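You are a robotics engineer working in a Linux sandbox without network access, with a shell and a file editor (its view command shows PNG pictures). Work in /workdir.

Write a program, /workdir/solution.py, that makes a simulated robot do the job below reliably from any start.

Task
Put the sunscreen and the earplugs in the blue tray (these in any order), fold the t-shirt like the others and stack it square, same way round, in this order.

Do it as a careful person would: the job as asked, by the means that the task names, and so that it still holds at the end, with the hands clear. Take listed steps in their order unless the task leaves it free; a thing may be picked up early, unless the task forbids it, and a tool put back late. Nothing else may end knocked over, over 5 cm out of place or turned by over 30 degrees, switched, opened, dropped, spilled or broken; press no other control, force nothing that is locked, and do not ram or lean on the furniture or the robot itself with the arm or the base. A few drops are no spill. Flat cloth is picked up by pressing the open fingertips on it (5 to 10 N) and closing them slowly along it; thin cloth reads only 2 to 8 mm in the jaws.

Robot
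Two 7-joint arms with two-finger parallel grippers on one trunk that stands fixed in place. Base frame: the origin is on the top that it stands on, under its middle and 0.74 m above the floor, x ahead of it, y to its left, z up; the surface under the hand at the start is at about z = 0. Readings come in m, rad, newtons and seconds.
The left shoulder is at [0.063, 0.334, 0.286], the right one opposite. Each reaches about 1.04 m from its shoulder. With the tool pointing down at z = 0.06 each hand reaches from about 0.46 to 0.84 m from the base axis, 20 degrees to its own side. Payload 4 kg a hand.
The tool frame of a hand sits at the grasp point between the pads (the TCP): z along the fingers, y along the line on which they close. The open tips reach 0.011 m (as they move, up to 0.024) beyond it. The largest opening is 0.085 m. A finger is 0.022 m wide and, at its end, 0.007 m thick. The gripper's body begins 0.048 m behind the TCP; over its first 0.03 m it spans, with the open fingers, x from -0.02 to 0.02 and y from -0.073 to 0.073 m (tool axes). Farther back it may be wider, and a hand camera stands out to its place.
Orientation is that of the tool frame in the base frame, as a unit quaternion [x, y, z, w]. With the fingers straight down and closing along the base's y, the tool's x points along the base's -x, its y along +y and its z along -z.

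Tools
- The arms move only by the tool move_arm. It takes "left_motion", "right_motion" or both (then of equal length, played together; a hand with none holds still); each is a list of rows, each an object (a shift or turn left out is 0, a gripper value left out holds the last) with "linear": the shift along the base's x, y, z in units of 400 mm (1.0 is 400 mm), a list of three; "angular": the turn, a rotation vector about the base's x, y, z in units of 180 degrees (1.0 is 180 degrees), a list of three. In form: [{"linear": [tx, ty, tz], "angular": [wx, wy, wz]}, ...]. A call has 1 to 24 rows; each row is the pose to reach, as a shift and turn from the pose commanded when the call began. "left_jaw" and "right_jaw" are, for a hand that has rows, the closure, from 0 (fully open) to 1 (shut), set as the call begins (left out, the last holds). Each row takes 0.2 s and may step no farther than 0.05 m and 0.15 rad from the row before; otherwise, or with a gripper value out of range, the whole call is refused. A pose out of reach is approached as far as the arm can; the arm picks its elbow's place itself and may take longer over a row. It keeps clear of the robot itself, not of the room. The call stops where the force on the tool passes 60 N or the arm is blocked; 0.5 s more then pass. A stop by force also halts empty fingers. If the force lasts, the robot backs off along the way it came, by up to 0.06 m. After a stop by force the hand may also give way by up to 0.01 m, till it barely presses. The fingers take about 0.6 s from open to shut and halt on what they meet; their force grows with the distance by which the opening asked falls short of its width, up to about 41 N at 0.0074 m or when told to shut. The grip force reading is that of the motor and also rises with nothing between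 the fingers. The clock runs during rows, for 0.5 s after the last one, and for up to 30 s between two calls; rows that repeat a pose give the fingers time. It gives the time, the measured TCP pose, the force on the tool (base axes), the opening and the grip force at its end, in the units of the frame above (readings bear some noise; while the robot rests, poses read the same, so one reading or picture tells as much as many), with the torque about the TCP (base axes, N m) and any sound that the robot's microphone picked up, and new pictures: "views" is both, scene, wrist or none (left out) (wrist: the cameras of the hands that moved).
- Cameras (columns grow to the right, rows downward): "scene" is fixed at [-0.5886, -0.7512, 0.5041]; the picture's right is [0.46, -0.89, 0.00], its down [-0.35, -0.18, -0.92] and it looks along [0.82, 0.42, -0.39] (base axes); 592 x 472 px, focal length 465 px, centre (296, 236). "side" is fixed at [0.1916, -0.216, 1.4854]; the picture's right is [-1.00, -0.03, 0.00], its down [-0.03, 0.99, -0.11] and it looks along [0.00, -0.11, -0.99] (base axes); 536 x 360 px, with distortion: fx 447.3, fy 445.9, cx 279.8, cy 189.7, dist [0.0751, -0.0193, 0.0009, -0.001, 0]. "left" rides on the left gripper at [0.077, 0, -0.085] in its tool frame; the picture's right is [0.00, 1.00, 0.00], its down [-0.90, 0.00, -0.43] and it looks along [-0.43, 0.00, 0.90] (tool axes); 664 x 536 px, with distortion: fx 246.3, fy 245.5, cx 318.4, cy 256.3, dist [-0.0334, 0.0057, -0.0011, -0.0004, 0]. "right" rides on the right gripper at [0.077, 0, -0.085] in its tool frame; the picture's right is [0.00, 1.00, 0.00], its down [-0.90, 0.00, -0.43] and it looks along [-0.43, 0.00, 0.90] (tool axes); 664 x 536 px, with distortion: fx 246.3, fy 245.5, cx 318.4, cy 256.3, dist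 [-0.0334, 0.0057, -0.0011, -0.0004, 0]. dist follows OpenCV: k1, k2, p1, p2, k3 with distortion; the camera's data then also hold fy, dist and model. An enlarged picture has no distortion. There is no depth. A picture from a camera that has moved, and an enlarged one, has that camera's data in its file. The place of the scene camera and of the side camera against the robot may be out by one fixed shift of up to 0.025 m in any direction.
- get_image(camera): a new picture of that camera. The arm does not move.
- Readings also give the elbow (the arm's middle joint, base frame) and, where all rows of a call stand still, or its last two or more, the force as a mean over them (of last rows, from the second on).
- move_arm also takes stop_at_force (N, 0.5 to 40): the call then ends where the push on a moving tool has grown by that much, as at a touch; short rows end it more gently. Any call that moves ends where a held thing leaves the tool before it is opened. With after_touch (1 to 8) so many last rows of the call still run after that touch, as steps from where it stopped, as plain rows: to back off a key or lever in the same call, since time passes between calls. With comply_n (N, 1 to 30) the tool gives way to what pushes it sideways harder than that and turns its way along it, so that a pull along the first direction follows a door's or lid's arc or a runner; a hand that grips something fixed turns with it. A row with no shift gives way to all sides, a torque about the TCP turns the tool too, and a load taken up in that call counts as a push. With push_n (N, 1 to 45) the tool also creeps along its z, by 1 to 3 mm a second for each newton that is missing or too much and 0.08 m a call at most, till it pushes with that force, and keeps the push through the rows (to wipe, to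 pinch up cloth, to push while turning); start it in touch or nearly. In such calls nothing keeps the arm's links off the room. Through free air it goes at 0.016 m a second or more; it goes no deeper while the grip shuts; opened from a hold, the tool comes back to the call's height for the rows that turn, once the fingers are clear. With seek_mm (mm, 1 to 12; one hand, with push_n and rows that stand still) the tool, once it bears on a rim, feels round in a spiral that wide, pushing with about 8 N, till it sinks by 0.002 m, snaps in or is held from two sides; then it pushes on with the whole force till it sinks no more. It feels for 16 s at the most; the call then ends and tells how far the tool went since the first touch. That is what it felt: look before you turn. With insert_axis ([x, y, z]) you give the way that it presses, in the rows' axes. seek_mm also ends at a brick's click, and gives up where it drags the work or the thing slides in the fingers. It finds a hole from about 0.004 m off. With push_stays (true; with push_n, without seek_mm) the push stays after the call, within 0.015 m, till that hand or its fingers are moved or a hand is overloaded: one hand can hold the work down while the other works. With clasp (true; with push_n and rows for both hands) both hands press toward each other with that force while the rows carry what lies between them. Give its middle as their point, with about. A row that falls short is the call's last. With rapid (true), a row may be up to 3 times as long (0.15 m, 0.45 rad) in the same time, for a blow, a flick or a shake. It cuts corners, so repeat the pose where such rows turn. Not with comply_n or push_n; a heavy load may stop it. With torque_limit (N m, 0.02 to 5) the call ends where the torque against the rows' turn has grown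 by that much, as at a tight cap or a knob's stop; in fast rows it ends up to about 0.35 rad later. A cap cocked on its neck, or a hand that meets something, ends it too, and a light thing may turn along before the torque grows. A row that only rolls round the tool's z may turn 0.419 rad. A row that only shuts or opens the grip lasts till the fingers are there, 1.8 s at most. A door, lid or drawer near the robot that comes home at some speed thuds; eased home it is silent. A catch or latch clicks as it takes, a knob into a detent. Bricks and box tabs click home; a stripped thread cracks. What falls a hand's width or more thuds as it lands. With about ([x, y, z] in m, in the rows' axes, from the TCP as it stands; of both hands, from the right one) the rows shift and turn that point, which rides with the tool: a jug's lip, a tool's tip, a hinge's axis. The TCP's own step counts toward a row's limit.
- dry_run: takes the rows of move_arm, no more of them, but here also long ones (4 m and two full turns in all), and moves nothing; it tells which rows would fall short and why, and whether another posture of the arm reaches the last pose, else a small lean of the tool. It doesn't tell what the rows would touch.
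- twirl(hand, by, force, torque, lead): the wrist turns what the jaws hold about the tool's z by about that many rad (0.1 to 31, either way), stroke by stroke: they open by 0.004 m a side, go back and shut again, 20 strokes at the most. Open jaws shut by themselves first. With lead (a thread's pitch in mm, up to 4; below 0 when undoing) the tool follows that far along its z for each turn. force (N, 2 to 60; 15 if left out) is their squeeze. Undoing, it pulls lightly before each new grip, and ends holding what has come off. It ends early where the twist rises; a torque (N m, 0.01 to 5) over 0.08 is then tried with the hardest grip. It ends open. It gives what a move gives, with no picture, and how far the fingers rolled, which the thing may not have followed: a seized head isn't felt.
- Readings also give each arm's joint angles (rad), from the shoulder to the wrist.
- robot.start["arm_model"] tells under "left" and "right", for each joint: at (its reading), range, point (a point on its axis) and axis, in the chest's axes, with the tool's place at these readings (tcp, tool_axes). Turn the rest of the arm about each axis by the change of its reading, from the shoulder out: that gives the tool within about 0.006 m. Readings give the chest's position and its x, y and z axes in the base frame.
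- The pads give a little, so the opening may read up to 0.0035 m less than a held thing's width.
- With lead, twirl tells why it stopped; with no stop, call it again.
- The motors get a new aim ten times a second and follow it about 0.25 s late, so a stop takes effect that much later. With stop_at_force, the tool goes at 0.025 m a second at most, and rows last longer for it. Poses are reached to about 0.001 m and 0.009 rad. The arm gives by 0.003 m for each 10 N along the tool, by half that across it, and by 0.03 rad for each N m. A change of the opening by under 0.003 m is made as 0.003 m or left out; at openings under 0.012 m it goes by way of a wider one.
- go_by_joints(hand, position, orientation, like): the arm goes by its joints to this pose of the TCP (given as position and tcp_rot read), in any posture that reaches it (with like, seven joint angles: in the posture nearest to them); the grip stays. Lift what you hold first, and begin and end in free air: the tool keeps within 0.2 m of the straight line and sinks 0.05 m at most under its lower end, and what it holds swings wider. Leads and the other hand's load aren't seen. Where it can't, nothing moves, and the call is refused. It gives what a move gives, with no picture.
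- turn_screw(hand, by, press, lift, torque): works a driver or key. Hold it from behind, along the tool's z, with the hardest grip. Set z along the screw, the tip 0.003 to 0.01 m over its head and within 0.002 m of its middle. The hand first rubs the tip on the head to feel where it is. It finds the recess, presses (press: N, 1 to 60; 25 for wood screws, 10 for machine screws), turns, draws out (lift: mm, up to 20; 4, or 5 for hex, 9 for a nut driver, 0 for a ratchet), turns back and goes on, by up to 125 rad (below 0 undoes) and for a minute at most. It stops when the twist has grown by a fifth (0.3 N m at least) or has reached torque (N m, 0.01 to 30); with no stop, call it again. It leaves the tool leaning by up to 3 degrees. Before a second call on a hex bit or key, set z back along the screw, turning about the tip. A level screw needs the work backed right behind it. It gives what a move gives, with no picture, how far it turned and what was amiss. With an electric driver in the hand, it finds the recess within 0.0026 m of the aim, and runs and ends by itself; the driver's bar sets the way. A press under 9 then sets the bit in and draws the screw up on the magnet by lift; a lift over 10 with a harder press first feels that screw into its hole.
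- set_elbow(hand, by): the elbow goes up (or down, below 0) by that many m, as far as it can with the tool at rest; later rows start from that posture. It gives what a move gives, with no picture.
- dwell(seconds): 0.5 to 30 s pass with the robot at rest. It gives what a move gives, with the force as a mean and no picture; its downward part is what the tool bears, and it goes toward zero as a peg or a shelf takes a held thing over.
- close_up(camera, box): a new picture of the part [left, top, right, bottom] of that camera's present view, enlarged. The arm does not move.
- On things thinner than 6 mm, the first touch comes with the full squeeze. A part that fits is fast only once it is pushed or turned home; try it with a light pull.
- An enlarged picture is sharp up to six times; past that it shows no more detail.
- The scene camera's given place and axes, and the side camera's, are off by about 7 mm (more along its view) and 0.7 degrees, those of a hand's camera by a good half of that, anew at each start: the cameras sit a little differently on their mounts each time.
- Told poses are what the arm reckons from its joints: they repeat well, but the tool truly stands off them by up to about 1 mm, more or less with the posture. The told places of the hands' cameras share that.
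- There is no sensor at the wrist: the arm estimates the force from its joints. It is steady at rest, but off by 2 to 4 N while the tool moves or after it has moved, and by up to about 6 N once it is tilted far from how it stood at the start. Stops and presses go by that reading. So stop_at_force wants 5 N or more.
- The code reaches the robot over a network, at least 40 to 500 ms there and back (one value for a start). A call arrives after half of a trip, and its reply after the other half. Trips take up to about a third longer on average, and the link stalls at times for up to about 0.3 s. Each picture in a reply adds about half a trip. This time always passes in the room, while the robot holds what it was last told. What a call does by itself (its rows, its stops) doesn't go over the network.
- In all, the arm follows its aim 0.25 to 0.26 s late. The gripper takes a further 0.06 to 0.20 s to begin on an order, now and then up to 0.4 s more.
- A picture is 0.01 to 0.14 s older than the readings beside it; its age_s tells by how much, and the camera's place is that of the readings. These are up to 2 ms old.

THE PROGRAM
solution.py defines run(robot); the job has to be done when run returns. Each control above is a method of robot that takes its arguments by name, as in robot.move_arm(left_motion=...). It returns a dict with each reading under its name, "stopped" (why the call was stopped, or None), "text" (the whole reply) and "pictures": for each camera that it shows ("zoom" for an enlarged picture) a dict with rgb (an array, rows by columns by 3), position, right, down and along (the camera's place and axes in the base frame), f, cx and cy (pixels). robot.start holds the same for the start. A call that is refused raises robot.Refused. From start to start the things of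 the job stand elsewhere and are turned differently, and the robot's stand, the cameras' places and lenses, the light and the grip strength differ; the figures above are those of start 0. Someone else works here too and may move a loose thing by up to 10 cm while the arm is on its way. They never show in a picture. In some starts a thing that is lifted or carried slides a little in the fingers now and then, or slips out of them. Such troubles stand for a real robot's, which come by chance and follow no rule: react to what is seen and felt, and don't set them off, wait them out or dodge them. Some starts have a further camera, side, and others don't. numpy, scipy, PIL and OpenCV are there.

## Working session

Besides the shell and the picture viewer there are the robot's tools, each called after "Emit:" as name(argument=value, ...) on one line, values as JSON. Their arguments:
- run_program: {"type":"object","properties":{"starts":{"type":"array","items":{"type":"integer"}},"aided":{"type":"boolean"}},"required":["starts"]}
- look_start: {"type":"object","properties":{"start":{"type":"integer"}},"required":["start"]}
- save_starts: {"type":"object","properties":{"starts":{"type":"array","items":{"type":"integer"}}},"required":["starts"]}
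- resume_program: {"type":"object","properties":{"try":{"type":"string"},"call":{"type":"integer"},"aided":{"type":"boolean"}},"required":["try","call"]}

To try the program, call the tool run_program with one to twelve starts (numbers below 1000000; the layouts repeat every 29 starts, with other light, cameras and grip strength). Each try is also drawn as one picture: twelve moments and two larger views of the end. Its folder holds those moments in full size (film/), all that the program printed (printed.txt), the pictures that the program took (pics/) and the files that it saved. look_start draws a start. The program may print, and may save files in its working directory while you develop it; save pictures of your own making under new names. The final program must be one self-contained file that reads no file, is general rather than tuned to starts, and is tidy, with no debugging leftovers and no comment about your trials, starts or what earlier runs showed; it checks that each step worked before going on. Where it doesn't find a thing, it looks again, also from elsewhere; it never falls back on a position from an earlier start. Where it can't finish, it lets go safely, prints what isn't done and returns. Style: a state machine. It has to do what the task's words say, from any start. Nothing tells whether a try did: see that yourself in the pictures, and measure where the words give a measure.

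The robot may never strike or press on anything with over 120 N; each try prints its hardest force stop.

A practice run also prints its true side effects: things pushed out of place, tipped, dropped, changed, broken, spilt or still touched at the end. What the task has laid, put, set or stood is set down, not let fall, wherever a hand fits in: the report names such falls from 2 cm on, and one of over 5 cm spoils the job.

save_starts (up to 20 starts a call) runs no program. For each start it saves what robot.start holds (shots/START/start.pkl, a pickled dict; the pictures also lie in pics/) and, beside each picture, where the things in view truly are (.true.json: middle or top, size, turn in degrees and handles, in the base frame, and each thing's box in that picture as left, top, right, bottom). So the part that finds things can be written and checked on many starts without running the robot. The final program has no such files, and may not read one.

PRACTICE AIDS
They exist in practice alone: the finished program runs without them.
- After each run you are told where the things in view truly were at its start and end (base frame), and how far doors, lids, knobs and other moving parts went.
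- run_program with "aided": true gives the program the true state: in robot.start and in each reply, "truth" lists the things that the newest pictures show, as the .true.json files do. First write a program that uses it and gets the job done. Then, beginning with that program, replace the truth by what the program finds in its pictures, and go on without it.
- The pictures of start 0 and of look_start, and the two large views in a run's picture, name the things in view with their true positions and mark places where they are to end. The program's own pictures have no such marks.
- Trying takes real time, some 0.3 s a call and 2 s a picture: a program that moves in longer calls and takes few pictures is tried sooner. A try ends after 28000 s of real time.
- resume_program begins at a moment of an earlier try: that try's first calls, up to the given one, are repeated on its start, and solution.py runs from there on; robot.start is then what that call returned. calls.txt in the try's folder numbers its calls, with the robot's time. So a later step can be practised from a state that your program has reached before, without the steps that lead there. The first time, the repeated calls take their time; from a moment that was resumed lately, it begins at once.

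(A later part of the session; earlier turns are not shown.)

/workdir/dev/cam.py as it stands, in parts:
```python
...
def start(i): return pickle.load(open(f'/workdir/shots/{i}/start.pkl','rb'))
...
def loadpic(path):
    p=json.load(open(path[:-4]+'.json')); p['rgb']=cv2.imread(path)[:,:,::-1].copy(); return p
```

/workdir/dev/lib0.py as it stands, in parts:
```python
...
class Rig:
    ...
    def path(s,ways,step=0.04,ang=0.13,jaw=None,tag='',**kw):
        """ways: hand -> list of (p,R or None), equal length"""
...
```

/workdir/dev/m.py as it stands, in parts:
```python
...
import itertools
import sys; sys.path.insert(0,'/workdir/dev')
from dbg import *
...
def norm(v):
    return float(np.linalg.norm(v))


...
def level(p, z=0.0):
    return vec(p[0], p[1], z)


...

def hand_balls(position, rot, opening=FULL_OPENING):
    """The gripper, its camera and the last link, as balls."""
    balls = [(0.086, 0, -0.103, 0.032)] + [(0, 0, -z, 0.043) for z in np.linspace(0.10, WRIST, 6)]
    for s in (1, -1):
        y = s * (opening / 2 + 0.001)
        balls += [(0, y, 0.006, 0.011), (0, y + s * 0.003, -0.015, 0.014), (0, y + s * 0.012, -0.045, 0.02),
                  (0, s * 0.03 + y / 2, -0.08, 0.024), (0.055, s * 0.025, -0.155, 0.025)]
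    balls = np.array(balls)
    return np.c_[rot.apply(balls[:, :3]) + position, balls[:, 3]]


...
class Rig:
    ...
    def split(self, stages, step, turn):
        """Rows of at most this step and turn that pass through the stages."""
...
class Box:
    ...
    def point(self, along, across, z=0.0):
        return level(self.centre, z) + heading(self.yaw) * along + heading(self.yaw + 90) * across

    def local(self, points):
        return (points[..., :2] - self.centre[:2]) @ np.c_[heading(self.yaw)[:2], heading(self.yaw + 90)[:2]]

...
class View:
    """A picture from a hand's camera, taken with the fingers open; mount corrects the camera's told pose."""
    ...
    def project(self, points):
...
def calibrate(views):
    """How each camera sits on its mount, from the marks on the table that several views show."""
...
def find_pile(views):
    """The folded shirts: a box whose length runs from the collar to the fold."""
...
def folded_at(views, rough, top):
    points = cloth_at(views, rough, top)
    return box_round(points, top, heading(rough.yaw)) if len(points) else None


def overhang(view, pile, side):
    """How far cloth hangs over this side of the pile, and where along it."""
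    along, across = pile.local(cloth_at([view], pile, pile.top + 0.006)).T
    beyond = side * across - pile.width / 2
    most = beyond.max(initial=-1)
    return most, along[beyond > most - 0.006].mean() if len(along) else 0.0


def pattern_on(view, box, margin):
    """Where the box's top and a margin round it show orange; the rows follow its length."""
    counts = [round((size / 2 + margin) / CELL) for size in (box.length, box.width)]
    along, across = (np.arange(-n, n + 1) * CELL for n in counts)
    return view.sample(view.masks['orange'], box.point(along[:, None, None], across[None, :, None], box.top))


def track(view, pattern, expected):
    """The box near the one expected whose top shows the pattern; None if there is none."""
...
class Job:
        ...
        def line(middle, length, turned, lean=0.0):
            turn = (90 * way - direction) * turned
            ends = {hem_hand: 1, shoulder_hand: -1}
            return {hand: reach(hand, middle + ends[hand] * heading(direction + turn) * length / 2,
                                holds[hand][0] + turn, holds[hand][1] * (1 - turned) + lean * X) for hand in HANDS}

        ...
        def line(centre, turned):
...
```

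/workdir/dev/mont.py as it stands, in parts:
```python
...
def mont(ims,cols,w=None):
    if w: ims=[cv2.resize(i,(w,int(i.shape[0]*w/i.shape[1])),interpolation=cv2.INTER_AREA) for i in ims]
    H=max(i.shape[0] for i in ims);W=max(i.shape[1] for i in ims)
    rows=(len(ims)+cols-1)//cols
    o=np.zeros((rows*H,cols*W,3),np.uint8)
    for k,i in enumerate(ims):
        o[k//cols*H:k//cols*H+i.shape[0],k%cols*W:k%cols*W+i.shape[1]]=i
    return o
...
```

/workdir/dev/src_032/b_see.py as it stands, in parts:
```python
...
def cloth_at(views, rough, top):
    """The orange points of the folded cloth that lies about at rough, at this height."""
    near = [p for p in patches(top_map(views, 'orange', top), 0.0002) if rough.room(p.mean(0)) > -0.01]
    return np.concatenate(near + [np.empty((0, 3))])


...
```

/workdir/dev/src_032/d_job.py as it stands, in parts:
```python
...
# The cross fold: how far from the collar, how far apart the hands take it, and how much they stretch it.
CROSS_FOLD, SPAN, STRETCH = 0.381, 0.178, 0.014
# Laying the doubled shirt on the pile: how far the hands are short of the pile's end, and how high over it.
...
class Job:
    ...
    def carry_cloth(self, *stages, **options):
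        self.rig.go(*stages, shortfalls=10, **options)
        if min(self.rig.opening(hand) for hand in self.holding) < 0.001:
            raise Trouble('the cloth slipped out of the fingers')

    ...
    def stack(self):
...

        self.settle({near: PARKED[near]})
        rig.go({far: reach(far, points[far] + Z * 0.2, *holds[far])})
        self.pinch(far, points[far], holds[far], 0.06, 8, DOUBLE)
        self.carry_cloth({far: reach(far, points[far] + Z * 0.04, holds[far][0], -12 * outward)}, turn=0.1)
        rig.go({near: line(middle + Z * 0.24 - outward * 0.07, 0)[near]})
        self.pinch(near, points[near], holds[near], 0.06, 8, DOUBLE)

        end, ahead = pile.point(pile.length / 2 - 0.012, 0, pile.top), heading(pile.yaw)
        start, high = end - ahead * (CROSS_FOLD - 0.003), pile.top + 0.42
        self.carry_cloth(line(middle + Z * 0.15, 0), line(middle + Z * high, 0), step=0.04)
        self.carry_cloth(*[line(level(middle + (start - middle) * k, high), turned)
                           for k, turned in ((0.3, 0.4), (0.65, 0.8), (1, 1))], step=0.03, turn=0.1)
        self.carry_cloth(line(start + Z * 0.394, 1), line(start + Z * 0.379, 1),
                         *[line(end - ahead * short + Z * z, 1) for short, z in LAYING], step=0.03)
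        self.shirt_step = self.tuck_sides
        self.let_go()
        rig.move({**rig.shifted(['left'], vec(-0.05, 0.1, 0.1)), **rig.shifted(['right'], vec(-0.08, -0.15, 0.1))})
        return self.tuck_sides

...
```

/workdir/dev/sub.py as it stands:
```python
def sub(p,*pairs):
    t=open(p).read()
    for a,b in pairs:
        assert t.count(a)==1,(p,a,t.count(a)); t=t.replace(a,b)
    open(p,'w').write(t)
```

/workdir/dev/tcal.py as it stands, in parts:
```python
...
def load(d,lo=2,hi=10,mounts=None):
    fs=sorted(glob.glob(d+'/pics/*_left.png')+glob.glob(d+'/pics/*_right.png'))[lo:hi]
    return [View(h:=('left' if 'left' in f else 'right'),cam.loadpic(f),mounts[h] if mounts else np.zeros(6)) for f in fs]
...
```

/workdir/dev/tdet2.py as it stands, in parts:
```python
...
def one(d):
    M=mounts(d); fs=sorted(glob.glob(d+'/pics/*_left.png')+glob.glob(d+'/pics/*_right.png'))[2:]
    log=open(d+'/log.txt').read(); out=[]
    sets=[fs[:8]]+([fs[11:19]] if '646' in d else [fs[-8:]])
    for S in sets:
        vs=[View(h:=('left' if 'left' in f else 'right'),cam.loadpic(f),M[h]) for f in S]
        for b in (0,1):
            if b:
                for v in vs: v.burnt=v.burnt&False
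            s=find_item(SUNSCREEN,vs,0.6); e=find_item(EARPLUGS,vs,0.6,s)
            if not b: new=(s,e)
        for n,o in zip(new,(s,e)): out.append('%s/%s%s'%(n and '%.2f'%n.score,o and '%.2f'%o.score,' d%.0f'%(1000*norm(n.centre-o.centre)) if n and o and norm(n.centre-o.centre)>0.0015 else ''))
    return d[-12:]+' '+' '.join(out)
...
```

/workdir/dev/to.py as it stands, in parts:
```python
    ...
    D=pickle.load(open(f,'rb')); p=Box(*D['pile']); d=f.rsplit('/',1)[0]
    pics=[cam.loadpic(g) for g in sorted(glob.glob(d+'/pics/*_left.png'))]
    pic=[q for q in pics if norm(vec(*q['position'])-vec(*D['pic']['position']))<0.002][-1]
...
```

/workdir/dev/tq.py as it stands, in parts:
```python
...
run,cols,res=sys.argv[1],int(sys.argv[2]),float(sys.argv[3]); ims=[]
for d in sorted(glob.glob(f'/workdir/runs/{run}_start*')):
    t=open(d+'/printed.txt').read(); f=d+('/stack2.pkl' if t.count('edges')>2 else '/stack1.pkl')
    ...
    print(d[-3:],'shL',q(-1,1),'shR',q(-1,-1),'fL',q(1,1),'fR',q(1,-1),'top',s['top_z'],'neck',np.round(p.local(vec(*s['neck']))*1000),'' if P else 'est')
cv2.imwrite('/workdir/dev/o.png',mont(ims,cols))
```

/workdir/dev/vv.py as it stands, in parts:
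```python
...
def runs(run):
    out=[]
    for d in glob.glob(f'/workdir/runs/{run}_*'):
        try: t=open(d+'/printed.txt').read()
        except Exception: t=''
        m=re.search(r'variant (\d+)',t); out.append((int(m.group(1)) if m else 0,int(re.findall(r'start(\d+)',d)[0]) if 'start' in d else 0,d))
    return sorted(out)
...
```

Emit:
run_program(starts=[2030,2031,2032,2033,2034,2035,2036,2037,2038,2039,2040,2041])

```text
start 2030: the program ran to its end; ended at 380 s after 190 calls; force stops 0; side effects: none; picture: runs/032_start2030/film.png
truly, at the start (base frame, m): sunscreen middle [0.085, -0.174, 0.056], turned 50.0 degrees; blue tray top [0.44, -0.73, 0.004], turned 90.0 degrees; earplugs middle [0.081, -0.612, 0.023], turned 139.0 degrees; orange t-shirt middle [0.414, -0.278, 0.011], its own corners (two of the hem, then the upper outer ends) [[0.64, -0.563, 0.002], [0.62, -0.086, 0.001], [0.301, 0.089, 0.009], [0.329, -0.6, 0.001]], the middle of its top edge [0.217, -0.243, 0.002], 65% lying open; padlock middle [0.08, -0.47, 0.008], turned -93.0 degrees; folded orange t-shirt middle [0.365, 0.308, 0.029], turned 92.0 degrees; folded orange t-shirt middle [0.37, 0.314, 0.01], turned 90.0 degrees
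truly, at the end (base frame, m): sunscreen middle [0.386, -0.751, 0.06], turned -115.0 degrees; blue tray top [0.44, -0.73, 0.004], turned 90.0 degrees; earplugs middle [0.498, -0.729, 0.027], turned -137.0 degrees; orange t-shirt middle [0.387, 0.309, 0.053], its own corners (two of the hem, then the upper outer ends) [[0.272, 0.242, 0.052], [0.279, 0.367, 0.05], [0.296, 0.356, 0.041], [0.282, 0.305, 0.062]], the middle of its top edge [0.197, 0.298, 0.044], 30% lying open; folded orange t-shirt middle [0.365, 0.308, 0.029], turned 92.0 degrees; folded orange t-shirt middle [0.37, 0.314, 0.01], turned 90.0 degrees; blue tray middle [0.44, -0.73, 0.02], turned 90.0 degrees; padlock middle [0.08, -0.47, 0.008], turned -93.0 degrees
Done.

start 2031: the program ran to its end; ended at 379 s after 186 calls; force stops 0; side effects: none; picture: runs/032_start2031/film.png
truly, at the start (base frame, m): sunscreen middle [0.103, 0.07, 0.056], turned 37.0 degrees; blue tray top [0.44, -0.33, 0.004], turned 90.0 degrees; earplugs middle [0.172, -0.163, 0.023], turned 22.0 degrees; orange t-shirt middle [0.417, 0.148, 0.011], its own corners (two of the hem, then the upper outer ends) [[0.656, -0.126, 0.002], [0.614, 0.35, 0.002], [0.287, 0.51, 0.009], [0.347, -0.178, 0.001]], the middle of its top edge [0.218, 0.174, 0.002], 66% lying open; blue tray middle [0.44, -0.33, 0.02], turned 90.0 degrees
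truly, at the end (base frame, m): sunscreen middle [0.386, -0.353, 0.06], turned -38.0 degrees; blue tray top [0.44, -0.33, 0.004], turned 90.0 degrees; earplugs middle [0.493, -0.328, 0.027], turned -38.0 degrees; orange t-shirt middle [0.471, 0.697, 0.053], its own corners (two of the hem, then the upper outer ends) [[0.348, 0.636, 0.047], [0.385, 0.768, 0.043], [0.361, 0.732, 0.043], [0.366, 0.693, 0.052]], the middle of its top edge [0.278, 0.721, 0.041], 30% lying open; blue tray middle [0.44, -0.33, 0.02], turned 90.0 degrees
Done.

start 2032: the program ran to its end; ended at 392 s after 185 calls; force stops 0; side effects: none; picture: runs/032_start2032/film.png
truly, at the start (base frame, m): sunscreen middle [0.059, -0.099, 0.056], turned 32.0 degrees; blue tray top [0.44, -0.43, 0.004], turned 90.0 degrees; earplugs middle [0.18, -0.278, 0.023], turned 151.0 degrees; orange t-shirt middle [0.434, 0.035, 0.011], its own corners (two of the hem, then the upper outer ends) [[0.665, -0.246, 0.002], [0.637, 0.231, 0.001], [0.315, 0.401, 0.009], [0.354, -0.288, 0.001]], the middle of its top edge [0.236, 0.067, 0.002], 65% lying open; blue tray middle [0.44, -0.43, 0.02], turned 90.0 degrees; padlock middle [0.08, -0.17, 0.008], turned -93.0 degrees
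truly, at the end (base frame, m): sunscreen middle [0.387, -0.454, 0.06], turned -73.0 degrees; blue tray top [0.44, -0.43, 0.004], turned 90.0 degrees; earplugs middle [0.496, -0.429, 0.027], turned 120.0 degrees; orange t-shirt middle [0.494, 0.645, 0.052], its own corners (two of the hem, then the upper outer ends) [[0.377, 0.528, 0.045], [0.371, 0.685, 0.043], [0.402, 0.633, 0.049], [0.401, 0.6, 0.044]], the middle of its top edge [0.306, 0.628, 0.041], 30% lying open; blue tray middle [0.44, -0.43, 0.02], turned 90.0 degrees; folded orange t-shirt middle [0.469, 0.629, 0.029], turned 97.0 degrees
Done.

start 2033: the program ran to its end; ended at 391 s after 186 calls; force stops 0; side effects: none; picture: runs/032_start2033/film.png
truly, at the start (base frame, m): sunscreen middle [0.163, 0.118, 0.056], turned -116.0 degrees; blue tray top [0.44, -0.33, 0.004], turned 90.0 degrees; earplugs middle [0.014, 0.165, 0.023], turned 28.0 degrees; orange t-shirt middle [0.417, 0.148, 0.011], its own corners (two of the hem, then the upper outer ends) [[0.656, -0.126, 0.002], [0.614, 0.35, 0.002], [0.287, 0.51, 0.009], [0.347, -0.178, 0.001]], the middle of its top edge [0.218, 0.174, 0.002], 66% lying open; blue tray middle [0.44, -0.33, 0.02], turned 90.0 degrees
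truly, at the end (base frame, m): sunscreen middle [0.384, -0.352, 0.06], turned 169.0 degrees; blue tray top [0.44, -0.33, 0.004], turned 90.0 degrees; earplugs middle [0.491, -0.328, 0.027], turned -91.0 degrees; orange t-shirt middle [0.434, 0.743, 0.052], its own corners (two of the hem, then the upper outer ends) [[0.34, 0.639, 0.041], [0.329, 0.791, 0.045], [0.33, 0.738, 0.04], [0.325, 0.7, 0.046]], the middle of its top edge [0.24, 0.723, 0.041], 31% lying open; blue tray middle [0.44, -0.33, 0.02], turned 90.0 degrees
Done.

start 2034: the program ran to its end; ended at 456 s after 186 calls; force stops 0; side effects: none; picture: runs/032_start2034/film.png
truly, at the start (base frame, m): sunscreen middle [0.103, 0.094, 0.056], turned -121.0 degrees; blue tray top [0.44, -0.33, 0.004], turned 90.0 degrees; earplugs middle [0.151, -0.189, 0.023], turned 70.0 degrees; orange t-shirt middle [0.433, 0.133, 0.011], its own corners (two of the hem, then the upper outer ends) [[0.658, -0.153, 0.002], [0.641, 0.324, 0.001], [0.322, 0.501, 0.009], [0.347, -0.188, 0.001]], the middle of its top edge [0.237, 0.169, 0.002], 65% lying open; blue tray middle [0.44, -0.33, 0.02], turned 90.0 degrees
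truly, at the end (base frame, m): sunscreen middle [0.387, -0.352, 0.06], turned 152.0 degrees; blue tray top [0.44, -0.33, 0.004], turned 90.0 degrees; earplugs middle [0.496, -0.327, 0.027], turned 10.0 degrees; orange t-shirt middle [0.425, 0.711, 0.053], its own corners (two of the hem, then the upper outer ends) [[0.318, 0.634, 0.054], [0.309, 0.786, 0.043], [0.318, 0.727, 0.04], [0.323, 0.681, 0.06]], the middle of its top edge [0.232, 0.689, 0.041], 30% lying open; blue tray middle [0.44, -0.33, 0.02], turned 90.0 degrees
Done.

start 2035: the program ran to its end; ended at 395 s after 186 calls; force stops 0; side effects: none; picture: runs/032_start2035/film.png
truly, at the start (base frame, m): sunscreen middle [0.047, 0.128, 0.056], turned 22.0 degrees; blue tray top [0.44, -0.33, 0.004], turned 90.0 degrees; earplugs middle [0.224, -0.259, 0.023], turned -135.0 degrees; orange t-shirt middle [0.42, 0.127, 0.011], its own corners (two of the hem, then the upper outer ends) [[0.667, -0.14, 0.002], [0.611, 0.334, 0.001], [0.28, 0.485, 0.009], [0.359, -0.201, 0.001]], the middle of its top edge [0.221, 0.147, 0.002], 65% lying open; blue tray middle [0.44, -0.33, 0.02], turned 90.0 degrees
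truly, at the end (base frame, m): sunscreen middle [0.385, -0.355, 0.06], turned -68.0 degrees; blue tray top [0.44, -0.33, 0.004], turned 90.0 degrees; earplugs middle [0.496, -0.328, 0.027], turned -165.0 degrees; orange t-shirt middle [0.458, 0.715, 0.053], its own corners (two of the hem, then the upper outer ends) [[0.37, 0.621, 0.048], [0.349, 0.751, 0.044], [0.347, 0.698, 0.04], [0.363, 0.656, 0.048]], the middle of its top edge [0.269, 0.677, 0.041], 31% lying open; blue tray middle [0.44, -0.33, 0.02], turned 90.0 degrees
Done.

start 2036: the program ran to its end; ended at 437 s after 185 calls; force stops 0; side effects: none; picture: runs/032_start2036/film.png
truly, at the start (base frame, m): sunscreen middle [0.088, 0.222, 0.056], turned -18.0 degrees; blue tray top [0.44, -0.43, 0.004], turned 90.0 degrees; earplugs middle [0.112, -0.066, 0.023], turned 114.0 degrees; orange t-shirt middle [0.441, 0.028, 0.011], its own corners (two of the hem, then the upper outer ends) [[0.672, -0.252, 0.002], [0.643, 0.224, 0.001], [0.321, 0.394, 0.009], [0.362, -0.295, 0.001]], the middle of its top edge [0.243, 0.06, 0.002], 65% lying open; blue tray middle [0.44, -0.43, 0.02], turned 90.0 degrees
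truly, at the end (base frame, m): sunscreen middle [0.387, -0.455, 0.06], turned -108.0 degrees; blue tray top [0.44, -0.43, 0.004], turned 90.0 degrees; earplugs middle [0.496, -0.43, 0.027], turned 115.0 degrees; orange t-shirt middle [0.402, 0.619, 0.053], its own corners (two of the hem, then the upper outer ends) [[0.286, 0.546, 0.044], [0.263, 0.685, 0.044], [0.311, 0.623, 0.05], [0.302, 0.597, 0.053]], the middle of its top edge [0.216, 0.612, 0.041], 29% lying open; blue tray middle [0.44, -0.43, 0.02], turned 90.0 degrees; folded orange t-shirt middle [0.374, 0.616, 0.029], turned 93.0 degrees; folded orange t-shirt middle [0.378, 0.62, 0.01], turned 90.0 degrees
Done.

start 2037: the program ran to its end; ended at 443 s after 180 calls; force stops 0; side effects: none; picture: runs/032_start2037/film.png
truly, at the start (base frame, m): sunscreen middle [0.125, -0.085, 0.056], turned 172.0 degrees; blue tray top [0.44, -0.68, 0.004], turned 90.0 degrees; earplugs middle [0.07, -0.534, 0.023], turned 156.0 degrees; orange t-shirt middle [0.417, -0.202, 0.011], its own corners (two of the hem, then the upper outer ends) [[0.656, -0.477, 0.002], [0.614, -0.001, 0.002], [0.288, 0.16, 0.009], [0.347, -0.528, 0.001]], the middle of its top edge [0.218, -0.176, 0.002], 66% lying open
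truly, at the end (base frame, m): sunscreen middle [0.383, -0.702, 0.06], turned 52.0 degrees; blue tray top [0.44, -0.68, 0.004], turned 90.0 degrees; earplugs middle [0.496, -0.679, 0.027], turned -129.0 degrees; orange t-shirt middle [0.396, 0.372, 0.053], its own corners (two of the hem, then the upper outer ends) [[0.302, 0.286, 0.051], [0.262, 0.422, 0.044], [0.289, 0.367, 0.044], [0.311, 0.343, 0.045]], the middle of its top edge [0.214, 0.344, 0.041], 30% lying open; folded orange t-shirt middle [0.379, 0.366, 0.029], turned 100.0 degrees; folded orange t-shirt middle [0.382, 0.372, 0.01], turned 97.0 degrees; blue tray middle [0.44, -0.68, 0.02], turned 90.0 degrees; padlock middle [0.08, -0.42, 0.008], turned -93.0 degrees
Done.

start 2038: the program ran to its end; ended at 362 s after 176 calls; force stops 0; side effects: none; picture: runs/032_start2038/film.png
truly, at the start (base frame, m): sunscreen middle [0.04, -0.235, 0.056], turned -150.0 degrees; blue tray top [0.39, -0.68, 0.004], turned 90.0 degrees; earplugs middle [0.056, -0.75, 0.023], turned -5.0 degrees; orange t-shirt middle [0.367, -0.202, 0.011], its own corners (two of the hem, then the upper outer ends) [[0.606, -0.477, 0.002], [0.564, -0.001, 0.002], [0.238, 0.16, 0.009], [0.297, -0.528, 0.001]], the middle of its top edge [0.168, -0.176, 0.002], 66% lying open; blue tray middle [0.39, -0.68, 0.02], turned 90.0 degrees
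truly, at the end (base frame, m): sunscreen middle [0.332, -0.706, 0.06], turned 136.0 degrees; blue tray top [0.39, -0.68, 0.004], turned 90.0 degrees; earplugs middle [0.448, -0.68, 0.027], turned 70.0 degrees; orange t-shirt middle [0.414, 0.387, 0.052], its own corners (two of the hem, then the upper outer ends) [[0.29, 0.31, 0.054], [0.32, 0.441, 0.049], [0.304, 0.404, 0.042], [0.308, 0.381, 0.042]], the middle of its top edge [0.227, 0.393, 0.041], 30% lying open; folded orange t-shirt middle [0.393, 0.383, 0.029], turned 87.0 degrees; blue tray middle [0.39, -0.68, 0.02], turned 90.0 degrees; folded orange t-shirt middle [0.399, 0.389, 0.01], turned 84.0 degrees; padlock middle [0.03, -0.42, 0.008], turned -93.0 degrees
Done.

start 2039: the program ran to its end; ended at 452 s after 215 calls; force stops 0; side effects: none; picture: runs/032_start2039/film.png
truly, at the start (base frame, m): sunscreen middle [0.12, -0.036, 0.056], turned 177.0 degrees; blue tray top [0.44, -0.73, 0.004], turned 90.0 degrees; earplugs middle [0.13, -0.666, 0.023], turned -28.0 degrees; orange t-shirt middle [0.413, -0.283, 0.011], its own corners (two of the hem, then the upper outer ends) [[0.652, -0.558, 0.002], [0.61, -0.082, 0.001], [0.284, 0.079, 0.009], [0.343, -0.609, 0.001]], the middle of its top edge [0.215, -0.257, 0.002], 65% lying open; blue tray middle [0.44, -0.73, 0.02], turned 90.0 degrees
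truly, at the end (base frame, m): sunscreen middle [0.382, -0.752, 0.06], turned 56.0 degrees; blue tray top [0.44, -0.73, 0.004], turned 90.0 degrees; earplugs middle [0.497, -0.729, 0.027], turned 42.0 degrees; orange t-shirt middle [0.39, 0.325, 0.053], its own corners (two of the hem, then the upper outer ends) [[0.275, 0.257, 0.046], [0.286, 0.364, 0.057], [0.302, 0.339, 0.048], [0.282, 0.314, 0.048]], the middle of its top edge [0.204, 0.308, 0.041], 31% lying open; folded orange t-shirt middle [0.372, 0.324, 0.029], turned 94.0 degrees; folded orange t-shirt middle [0.377, 0.33, 0.01], turned 91.0 degrees; blue tray middle [0.44, -0.73, 0.02], turned 90.0 degrees; padlock middle [0.08, -0.47, 0.008], turned -93.0 degrees
Trouble: a move ended early: stopped in row 8 (right hand): the held thing left the tool; the commanded pose is now the measured one.
Done.

start 2040: the program ran to its end; ended at 433 s after 191 calls; force stops 0; side effects: none; picture: runs/032_start2040/film.png
truly, at the start (base frame, m): sunscreen middle [0.027, 0.188, 0.056], turned 127.0 degrees; blue tray top [0.44, -0.33, 0.004], turned 90.0 degrees; earplugs middle [0.173, -0.218, 0.023], turned 42.0 degrees; orange t-shirt middle [0.396, 0.137, 0.011], its own corners (two of the hem, then the upper outer ends) [[0.625, -0.146, 0.002], [0.601, 0.331, 0.001], [0.281, 0.504, 0.009], [0.314, -0.185, 0.001]], the middle of its top edge [0.199, 0.171, 0.002], 65% lying open; blue tray middle [0.44, -0.33, 0.02], turned 90.0 degrees
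truly, at the end (base frame, m): sunscreen middle [0.387, -0.353, 0.06], turned 37.0 degrees; blue tray top [0.44, -0.33, 0.004], turned 90.0 degrees; earplugs middle [0.495, -0.325, 0.027], turned -6.0 degrees; orange t-shirt middle [0.495, 0.708, 0.053], its own corners (two of the hem, then the upper outer ends) [[0.371, 0.628, 0.048], [0.385, 0.774, 0.046], [0.39, 0.705, 0.052], [0.388, 0.658, 0.06]], the middle of its top edge [0.306, 0.698, 0.041], 30% lying open; blue tray middle [0.44, -0.33, 0.02], turned 90.0 degrees
Done.

start 2041: the program ran to its end; ended at 365 s after 177 calls; force stops 0; side effects: none; picture: runs/032_start2041/film.png
truly, at the start (base frame, m): sunscreen middle [0.17, -0.387, 0.056], turned 78.0 degrees; blue tray top [0.44, -0.73, 0.004], turned 90.0 degrees; earplugs middle [0.107, -0.592, 0.023], turned -154.0 degrees; orange t-shirt middle [0.417, -0.252, 0.011], its own corners (two of the hem, then the upper outer ends) [[0.656, -0.526, 0.002], [0.614, -0.05, 0.002], [0.287, 0.11, 0.009], [0.347, -0.578, 0.001]], the middle of its top edge [0.218, -0.226, 0.002], 66% lying open; padlock middle [0.08, -0.47, 0.008], turned -93.0 degrees
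truly, at the end (base frame, m): sunscreen middle [0.387, -0.757, 0.06], turned 108.0 degrees; blue tray top [0.44, -0.73, 0.004], turned 90.0 degrees; earplugs middle [0.494, -0.732, 0.027], turned -94.0 degrees; orange t-shirt middle [0.464, 0.33, 0.054], its own corners (two of the hem, then the upper outer ends) [[0.344, 0.261, 0.046], [0.36, 0.364, 0.054], [0.358, 0.338, 0.046], [0.377, 0.306, 0.044]], the middle of its top edge [0.279, 0.297, 0.041], 29% lying open; folded orange t-shirt middle [0.438, 0.328, 0.029], turned 96.0 degrees; folded orange t-shirt middle [0.443, 0.334, 0.01], turned 93.0 degrees; blue tray middle [0.44, -0.73, 0.02], turned 90.0 degrees; padlock middle [0.08, -0.47, 0.008], turned -93.0 degrees
Done.
```

```bash
cd /workdir/dev; cat > fv.py <<'E'
import sys,glob,os; sys.path.insert(0,'/workdir/dev')
import m,cam; from m import *; from mont import mont
m.note=lambda *a: None
# usage: fv.py run cols res [last] : the stack of a final-build run, with the corners of the pile as measured before stacking
run,cols,res=sys.argv[1],int(sys.argv[2]),float(sys.argv[3]); last=len(sys.argv)>4; ims=[]
for d in sorted(glob.glob(f'/workdir/runs/{run}_start*')):
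    F=sorted(f for f in glob.glob(d+'/pics/*.png') if f.endswith(('left.png','right.png')) and not os.path.basename(f).startswith('000'))
    H=['left' if f.endswith('left.png') else 'right' for f in F]
    V=[View(h,cam.loadpic(f),np.zeros(6)) for h,f in zip(H[:8],F)]; M=calibrate(V); pile=find_pile(V)
    view=lambda i:View(H[i],cam.loadpic(F[i]),M[H[i]])
    s=''.join(h[0] for h in H); runs=[(x.start(),x.end()-1) for x in re.finditer('l{4,}',s)]
    a,b=runs[0]; c,e=runs[-1]
    pile=folded_at([view(a+2)],pile,pile.top); pat=pattern_on(view(a+2),pile,0.012); home=pile
    if b-1>a+2:
        v=view(b-1); guess=replace(pile,centre=level(v.position)-X*0.05,yaw=0.0); pile=track(v,pat,guess)
    P=[level(cam.loadpic(F[i])['position']) for i in range(c,e)]
    k=max(i for i in range(e-c-2) if norm(P[i+1]-P[i])>0.15 and abs(norm(P[i+2]-P[i+1])-0.1)<0.03)
    v=view(c+k+2); p=pile; o=folded_at([v],p,0.047); msg=''
    sh=track(v,pat,replace(p,top=0.062))
    if last:
        v2=view(e-1); q=track(v2,pattern_on(v,replace(p,top=0.062),0.012),replace(home,top=0.062)); msg=f'home {norm(q.centre-home.centre)*1000:.0f}mm {q.yaw-home.yaw:.0f}deg'
    print(d.split('start')[-1],'pile',np.round([p.length,p.width],3),'stack',np.round([o.length,o.width],3),'over',[round(overhang(v,p,s)[0]*1000) for s in(1,-1)],'pattern off',np.round(p.local(sh.centre)*1000),round(sh.yaw-p.yaw,1),msg)
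    if last: v,p=v2,replace(q,top=home.top)
    A=np.arange(0.235,-0.235,-res); B=np.arange(0.19,-0.19,-res)
    im=cv2.remap(v.rgb[:,:,::-1].copy(),v.project(p.point(A[:,None,None],B[None,:,None],0.05)),None,cv2.INTER_CUBIC)
    px=lambda al,ac:(int((0.19-ac)/res),int((0.235-al)/res))
    for sa,L in ((1,p.length/2+0.014),(-1,p.length/2)):
        for sb in (1,-1):
            cc=px(sa*L,sb*p.width/2)
            cv2.line(im,cc,px(sa*(L-0.03),sb*p.width/2),(0,255,0),1); cv2.line(im,cc,px(sa*L,sb*(p.width/2-0.03)),(0,255,0),1)
    cv2.putText(im,d.split('start')[-1],(4,14),0,0.5,(0,255,0),1); ims.append(im)
cv2.imwrite('/workdir/dev/o.png',mont(ims,cols))
E
python fv.py 032 4 0.0012 last
```

```text
2030 pile [0.354 0.285] stack [0.367 0.295] over [4, 9] pattern off [-6. -0.] 0.5 home 0mm 0deg
2031 pile [0.354 0.285] stack [0.362 0.297] over [8, 5] pattern off [-4.  4.] 1.0 home 6mm 0deg
2032 pile [0.354 0.286] stack [0.361 0.296] over [11, 2] pattern off [ 6. 18.] 0.0 home 2mm -2deg
2033 pile [0.354 0.285] stack [0.368 0.303] over [9, 11] pattern off [-5. 10.] 3.0 home 3mm -2deg
2034 pile [0.353 0.286] stack [0.365 0.293] over [7, 1] pattern off [-4.  6.] 2.0 home 0mm 0deg
2035 pile [0.355 0.285] stack [0.366 0.307] over [14, 8] pattern off [-2. 10.] 2.0 home 3mm 0deg
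2036 pile [0.355 0.286] stack [0.364 0.294] over [9, 5] pattern off [6. 8.] 2.0 home 9mm -2deg
2037 pile [0.353 0.284] stack [0.37  0.297] over [11, 3] pattern off [-2. 10.] 2.0 home 0mm 0deg
2038 pile [0.354 0.288] stack [0.37  0.306] over [9, 10] pattern off [-4.  2.] 0.5 home 0mm 0deg
2039 pile [0.354 0.287] stack [0.372 0.3  ] over [8, 7] pattern off [-4.  0.] -1.0 home 0mm 0deg
2040 pile [0.352 0.285] stack [0.362 0.291] over [6, 2] pattern off [-4.  2.] 0.5 home 3mm -4deg
2041 pile [0.356 0.285] stack [0.371 0.291] over [3, 6] pattern off [ 2. -2.] 1.5 home 0mm 0deg
```

View /workdir/dev/o.png

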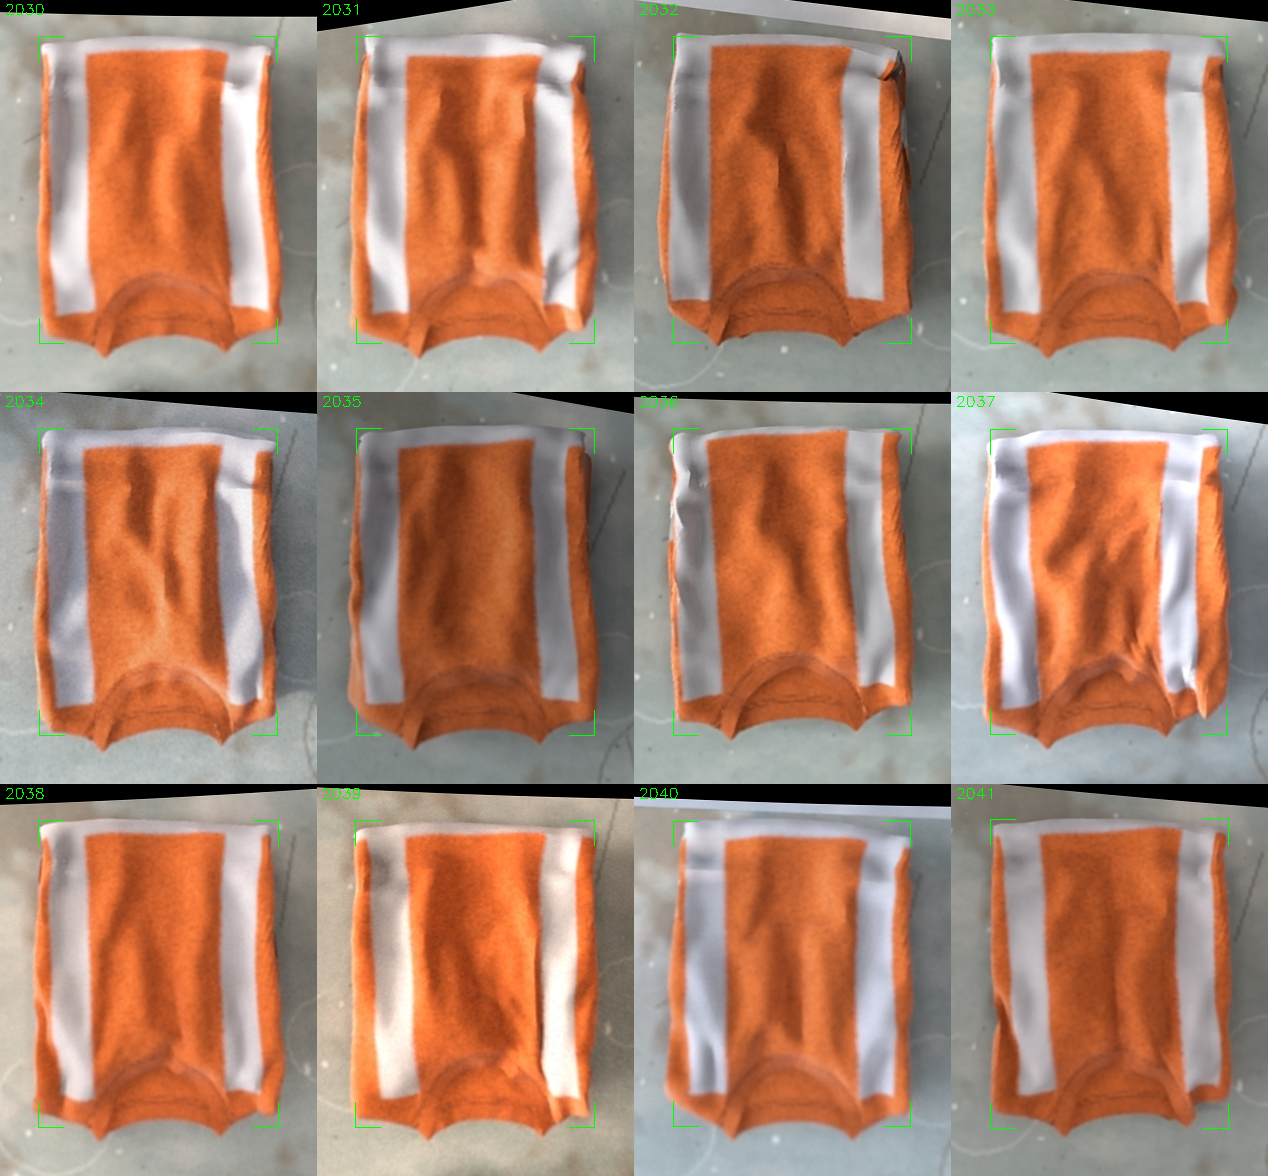

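```bash
cd /workdir/dev; python - <<'E'
from sub import sub
sub('fv.py',("'pattern off'","'collar end',round(-(p.local(cloth_at([v],p,p.top+0.006))[:,0].min()+p.length/2)*1000),'top',p.top,'pattern off'"))
E
python fv.py 032 4 0.0012 | cut -c1-130
```

```text
2030 pile [0.354 0.285] stack [0.367 0.295] over [4, 9] collar end 17 top 0.036 pattern off [-6. -0.] 0.5 
2031 pile [0.354 0.285] stack [0.362 0.297] over [8, 5] collar end 17 top 0.036 pattern off [-4.  4.] 1.0 
2032 pile [0.354 0.286] stack [0.361 0.296] over [11, 2] collar end 4 top 0.036 pattern off [ 6. 18.] 0.0 
2033 pile [0.354 0.285] stack [0.368 0.303] over [9, 11] collar end 19 top 0.036 pattern off [-5. 10.] 3.0 
2034 pile [0.353 0.286] stack [0.365 0.293] over [7, 1] collar end 21 top 0.034 pattern off [-4.  6.] 2.0 
2035 pile [0.355 0.285] stack [0.366 0.307] over [14, 8] collar end 17 top 0.036 pattern off [-2. 10.] 2.0 
2036 pile [0.355 0.286] stack [0.364 0.294] over [9, 5] collar end 4 top 0.036 pattern off [6. 8.] 2.0 
2037 pile [0.353 0.284] stack [0.37  0.297] over [11, 3] collar end 17 top 0.036 pattern off [-2. 10.] 2.0 
2038 pile [0.354 0.288] stack [0.37  0.306] over [9, 10] collar end 15 top 0.036 pattern off [-4.  2.] 0.5 
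2039 pile [0.354 0.287] stack [0.372 0.3  ] over [8, 7] collar end 17 top 0.036 pattern off [-4.  0.] -1.0 
2040 pile [0.352 0.285] stack [0.362 0.291] over [6, 2] collar end 16 top 0.036 pattern off [-4.  2.] 0.5 
2041 pile [0.356 0.285] stack [0.371 0.291] over [3, 6] collar end 10 top 0.036 pattern off [ 2. -2.] 1.5 
```

View /workdir/runs/032_start2039/film.png

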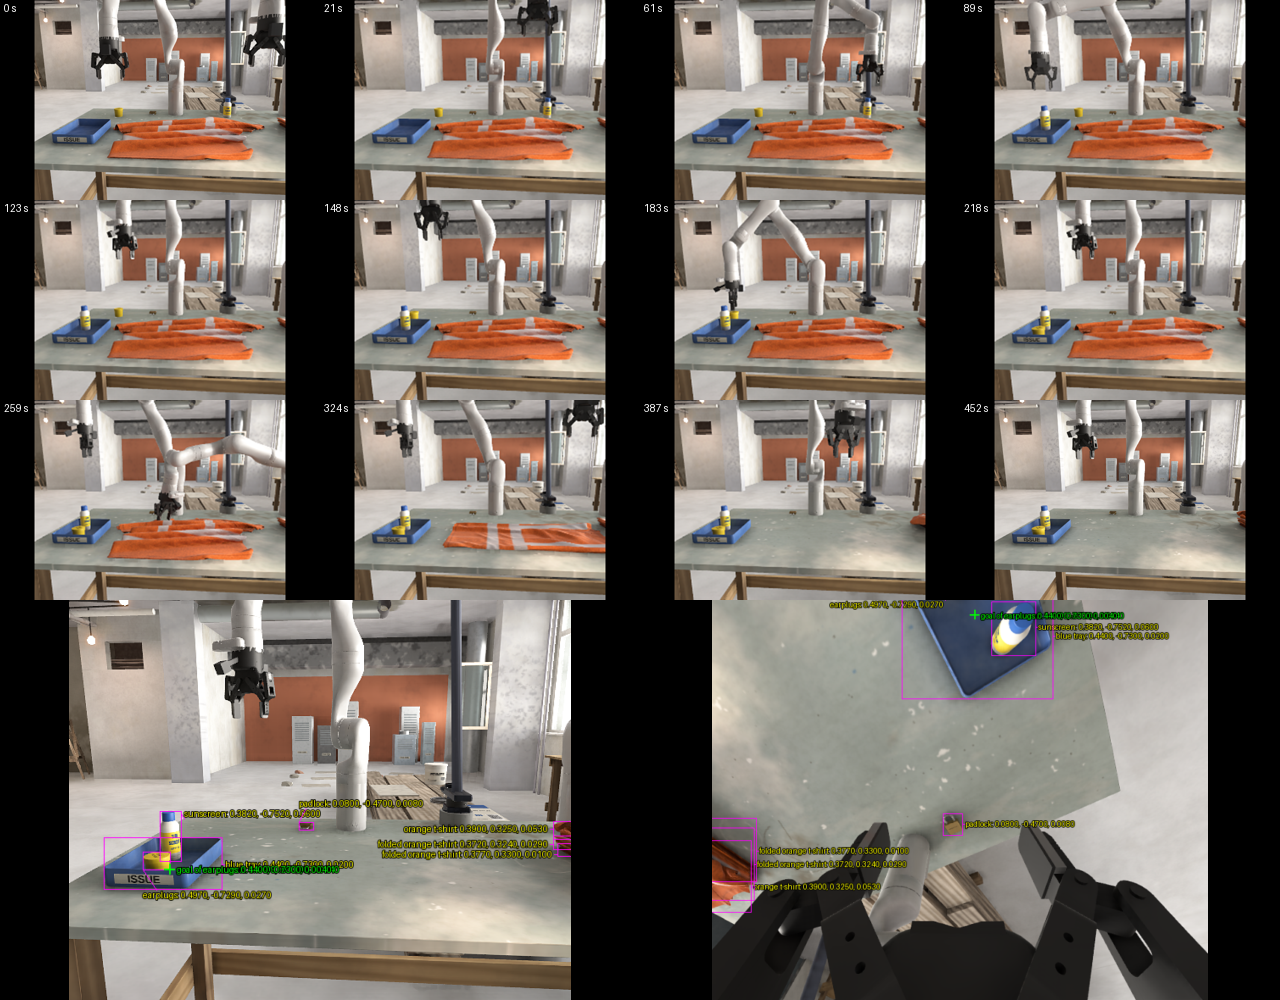

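```bash
cd /workdir/dev; python - <<'E'
import sys,glob,pickle,json; sys.path.insert(0,'/workdir/dev')
import m,cam; from m import *; from mont import mont
m.note=lambda *a: None
D=pickle.load(open('/workdir/runs/031_start792/stack2.pkl','rb'))
T=D['truth']; T=T.get('things',T) if isinstance(T,dict) else T
for t in T:
    if 'shirt' in t['name']: print({k:v for k,v in t.items() if k!='box'})
print(D['pile'])
ims=[]
for d in ('032_start2030','032_start2039','032_start2041'):
    d='/workdir/runs/'+d
    F=sorted(f for f in glob.glob(d+'/pics/*.png') if f.endswith(('left.png','right.png')) and not f.split('/')[-1].startswith('000'))
    H=['left' if f.endswith('left.png') else 'right' for f in F]
    V=[View(h,cam.loadpic(f),np.zeros(6)) for h,f in zip(H[:8],F)]; M=calibrate(V); pile=find_pile(V)
    view=lambda i:View(H[i],cam.loadpic(F[i]),M[H[i]])
    s=''.join(h[0] for h in H); runs=[(x.start(),x.end()-1) for x in re.finditer('l{4,}',s)]
    a,b=runs[0]; c,e=runs[-1]
    p=folded_at([view(a+2)],pile,pile.top); print(p)
    res=0.0012
    for v,z in ((view(a+2),0.036),(view(e-1),0.04)):
        A=np.arange(0.235,-0.235,-res); B=np.arange(0.19,-0.19,-res)
        im=cv2.remap(v.rgb[:,:,::-1].copy(),v.project(p.point(A[:,None,None],B[None,:,None],z)),None,cv2.INTER_CUBIC)
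        px=lambda al,ac:(int((0.19-ac)/res),int((0.235-al)/res))
        cv2.rectangle(im,px(p.length/2,p.width/2),px(-p.length/2,-p.width/2),(0,255,0),1); ims.append(im)
cv2.imwrite('/workdir/dev/o.png',mont(ims[::2]+ims[1::2],3))
E
```

```text
{'name': 'orange t-shirt', 'centre': [0.398, 0.329, 0.053], 'corners': [[0.214, 0.453, 0.046], [0.24, 0.178, 0.054], [0.571, 0.203, 0.062], [0.551, 0.465, 0.053]], 'top_z': 0.08, 'own_corners': [[0.291, 0.23, 0.05], [0.295, 0.356, 0.048], [0.292, 0.321, 0.053], [0.309, 0.344, 0.068]], 'lies_open': 0.29, 'neck': [0.211, 0.308, 0.041]}
{'name': 'folded orange t-shirt', 'centre': [0.372, 0.324, 0.029], 'size': [0.286, 0.372, 0.02], 'yaw': 94.0, 'tilt': 0, 'foot_top_z': [0.02, 0.039]}
{'name': 'folded orange t-shirt', 'centre': [0.377, 0.33, 0.01], 'size': [0.286, 0.372, 0.02], 'yaw': 91.0, 'tilt': 0, 'foot_top_z': [0.0, 0.02]}
(array([0.37624776, 0.32428318, 0.        ]), 3.814082622528076, 0.3545506854057312, 0.2877656478881836, np.float64(0.036))
Box(centre=array([0.36719847, 0.30868772, 0.        ]), yaw=1.0051031112670898, length=0.35419135880470276, width=0.28490385007858277, top=np.float64(0.036))
Box(centre=array([0.37259585, 0.32410383, 0.        ]), yaw=2.2906148433685303, length=0.3544381220340729, width=0.28689214181900025, top=np.float64(0.036))
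Box(centre=array([0.44236887, 0.32894263, 0.        ]), yaw=5.194420337677002, length=0.35599484634399414, width=0.2848337252140045, top=np.float64(0.036))
```

View /workdir/dev/o.png

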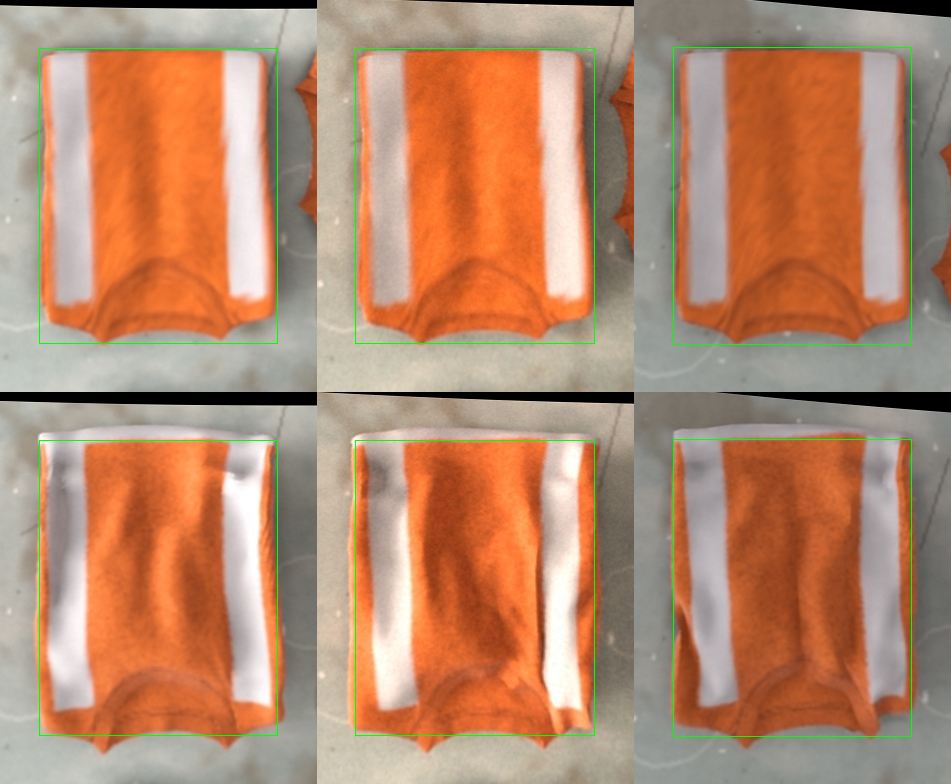

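```bash
cd /workdir/dev; python - <<'E'
from sub import sub
sub('src/d_job.py',
("CROSS_FOLD, SPAN, STRETCH = 0.381,","CROSS_FOLD, SPAN, STRETCH = 0.37,"),
("pile.point(pile.length / 2 - 0.012, 0, pile.top)","pile.point(pile.length / 2 - 0.014, 0, pile.top)"),
("""        self.carry_cloth(line(start + Z * 0.394, 1), line(start + Z * 0.379, 1),
""","""        self.carry_cloth(line(start + Z * (CROSS_FOLD + 0.013), 1), line(start + Z * (CROSS_FOLD - 0.002), 1),
"""))
E
python build.py dev m.py a_base b_see c_plan d_job; python mock.py "{}" 0 1 2 7 8 16 25;  python build.py dev ../solution.py a_base b_see c_plan d_job
```

```text
0 -0.73 182/0 220/20 180/10 | S:lq6=6@53 S:rq4=5@38
1 -0.33 185/0 195/0 180/0 | S:lq6=7@55 S:arms=25@56 S:reach r=-1@55 S:reach l=-1@59
2 -0.43 183/8 193/0 180/0 | S:lq6=7@55 S:arms=25@56 S:reach r=-1@55 S:reach l=-1@59
7 -0.68 185/0 195/20 180/2 | S:lq6=6@53 S:rq4=7@38 S:reach r=-1@56
8 -0.68 185/0 195/20 180/4 | S:lq6=7@53 S:rq4=7@38
16 -0.73 183/0 213/20 180/14 | S:lq6=1@53 S:rq4=4@38 T:lq4=7@67
25 -0.78 185/0 223/20 180/28 | Z:lq6=7@17 S:lq6=-1@53 S:rq4=3@38 S:wrap r=-1@38 T:lq4=3@61
```

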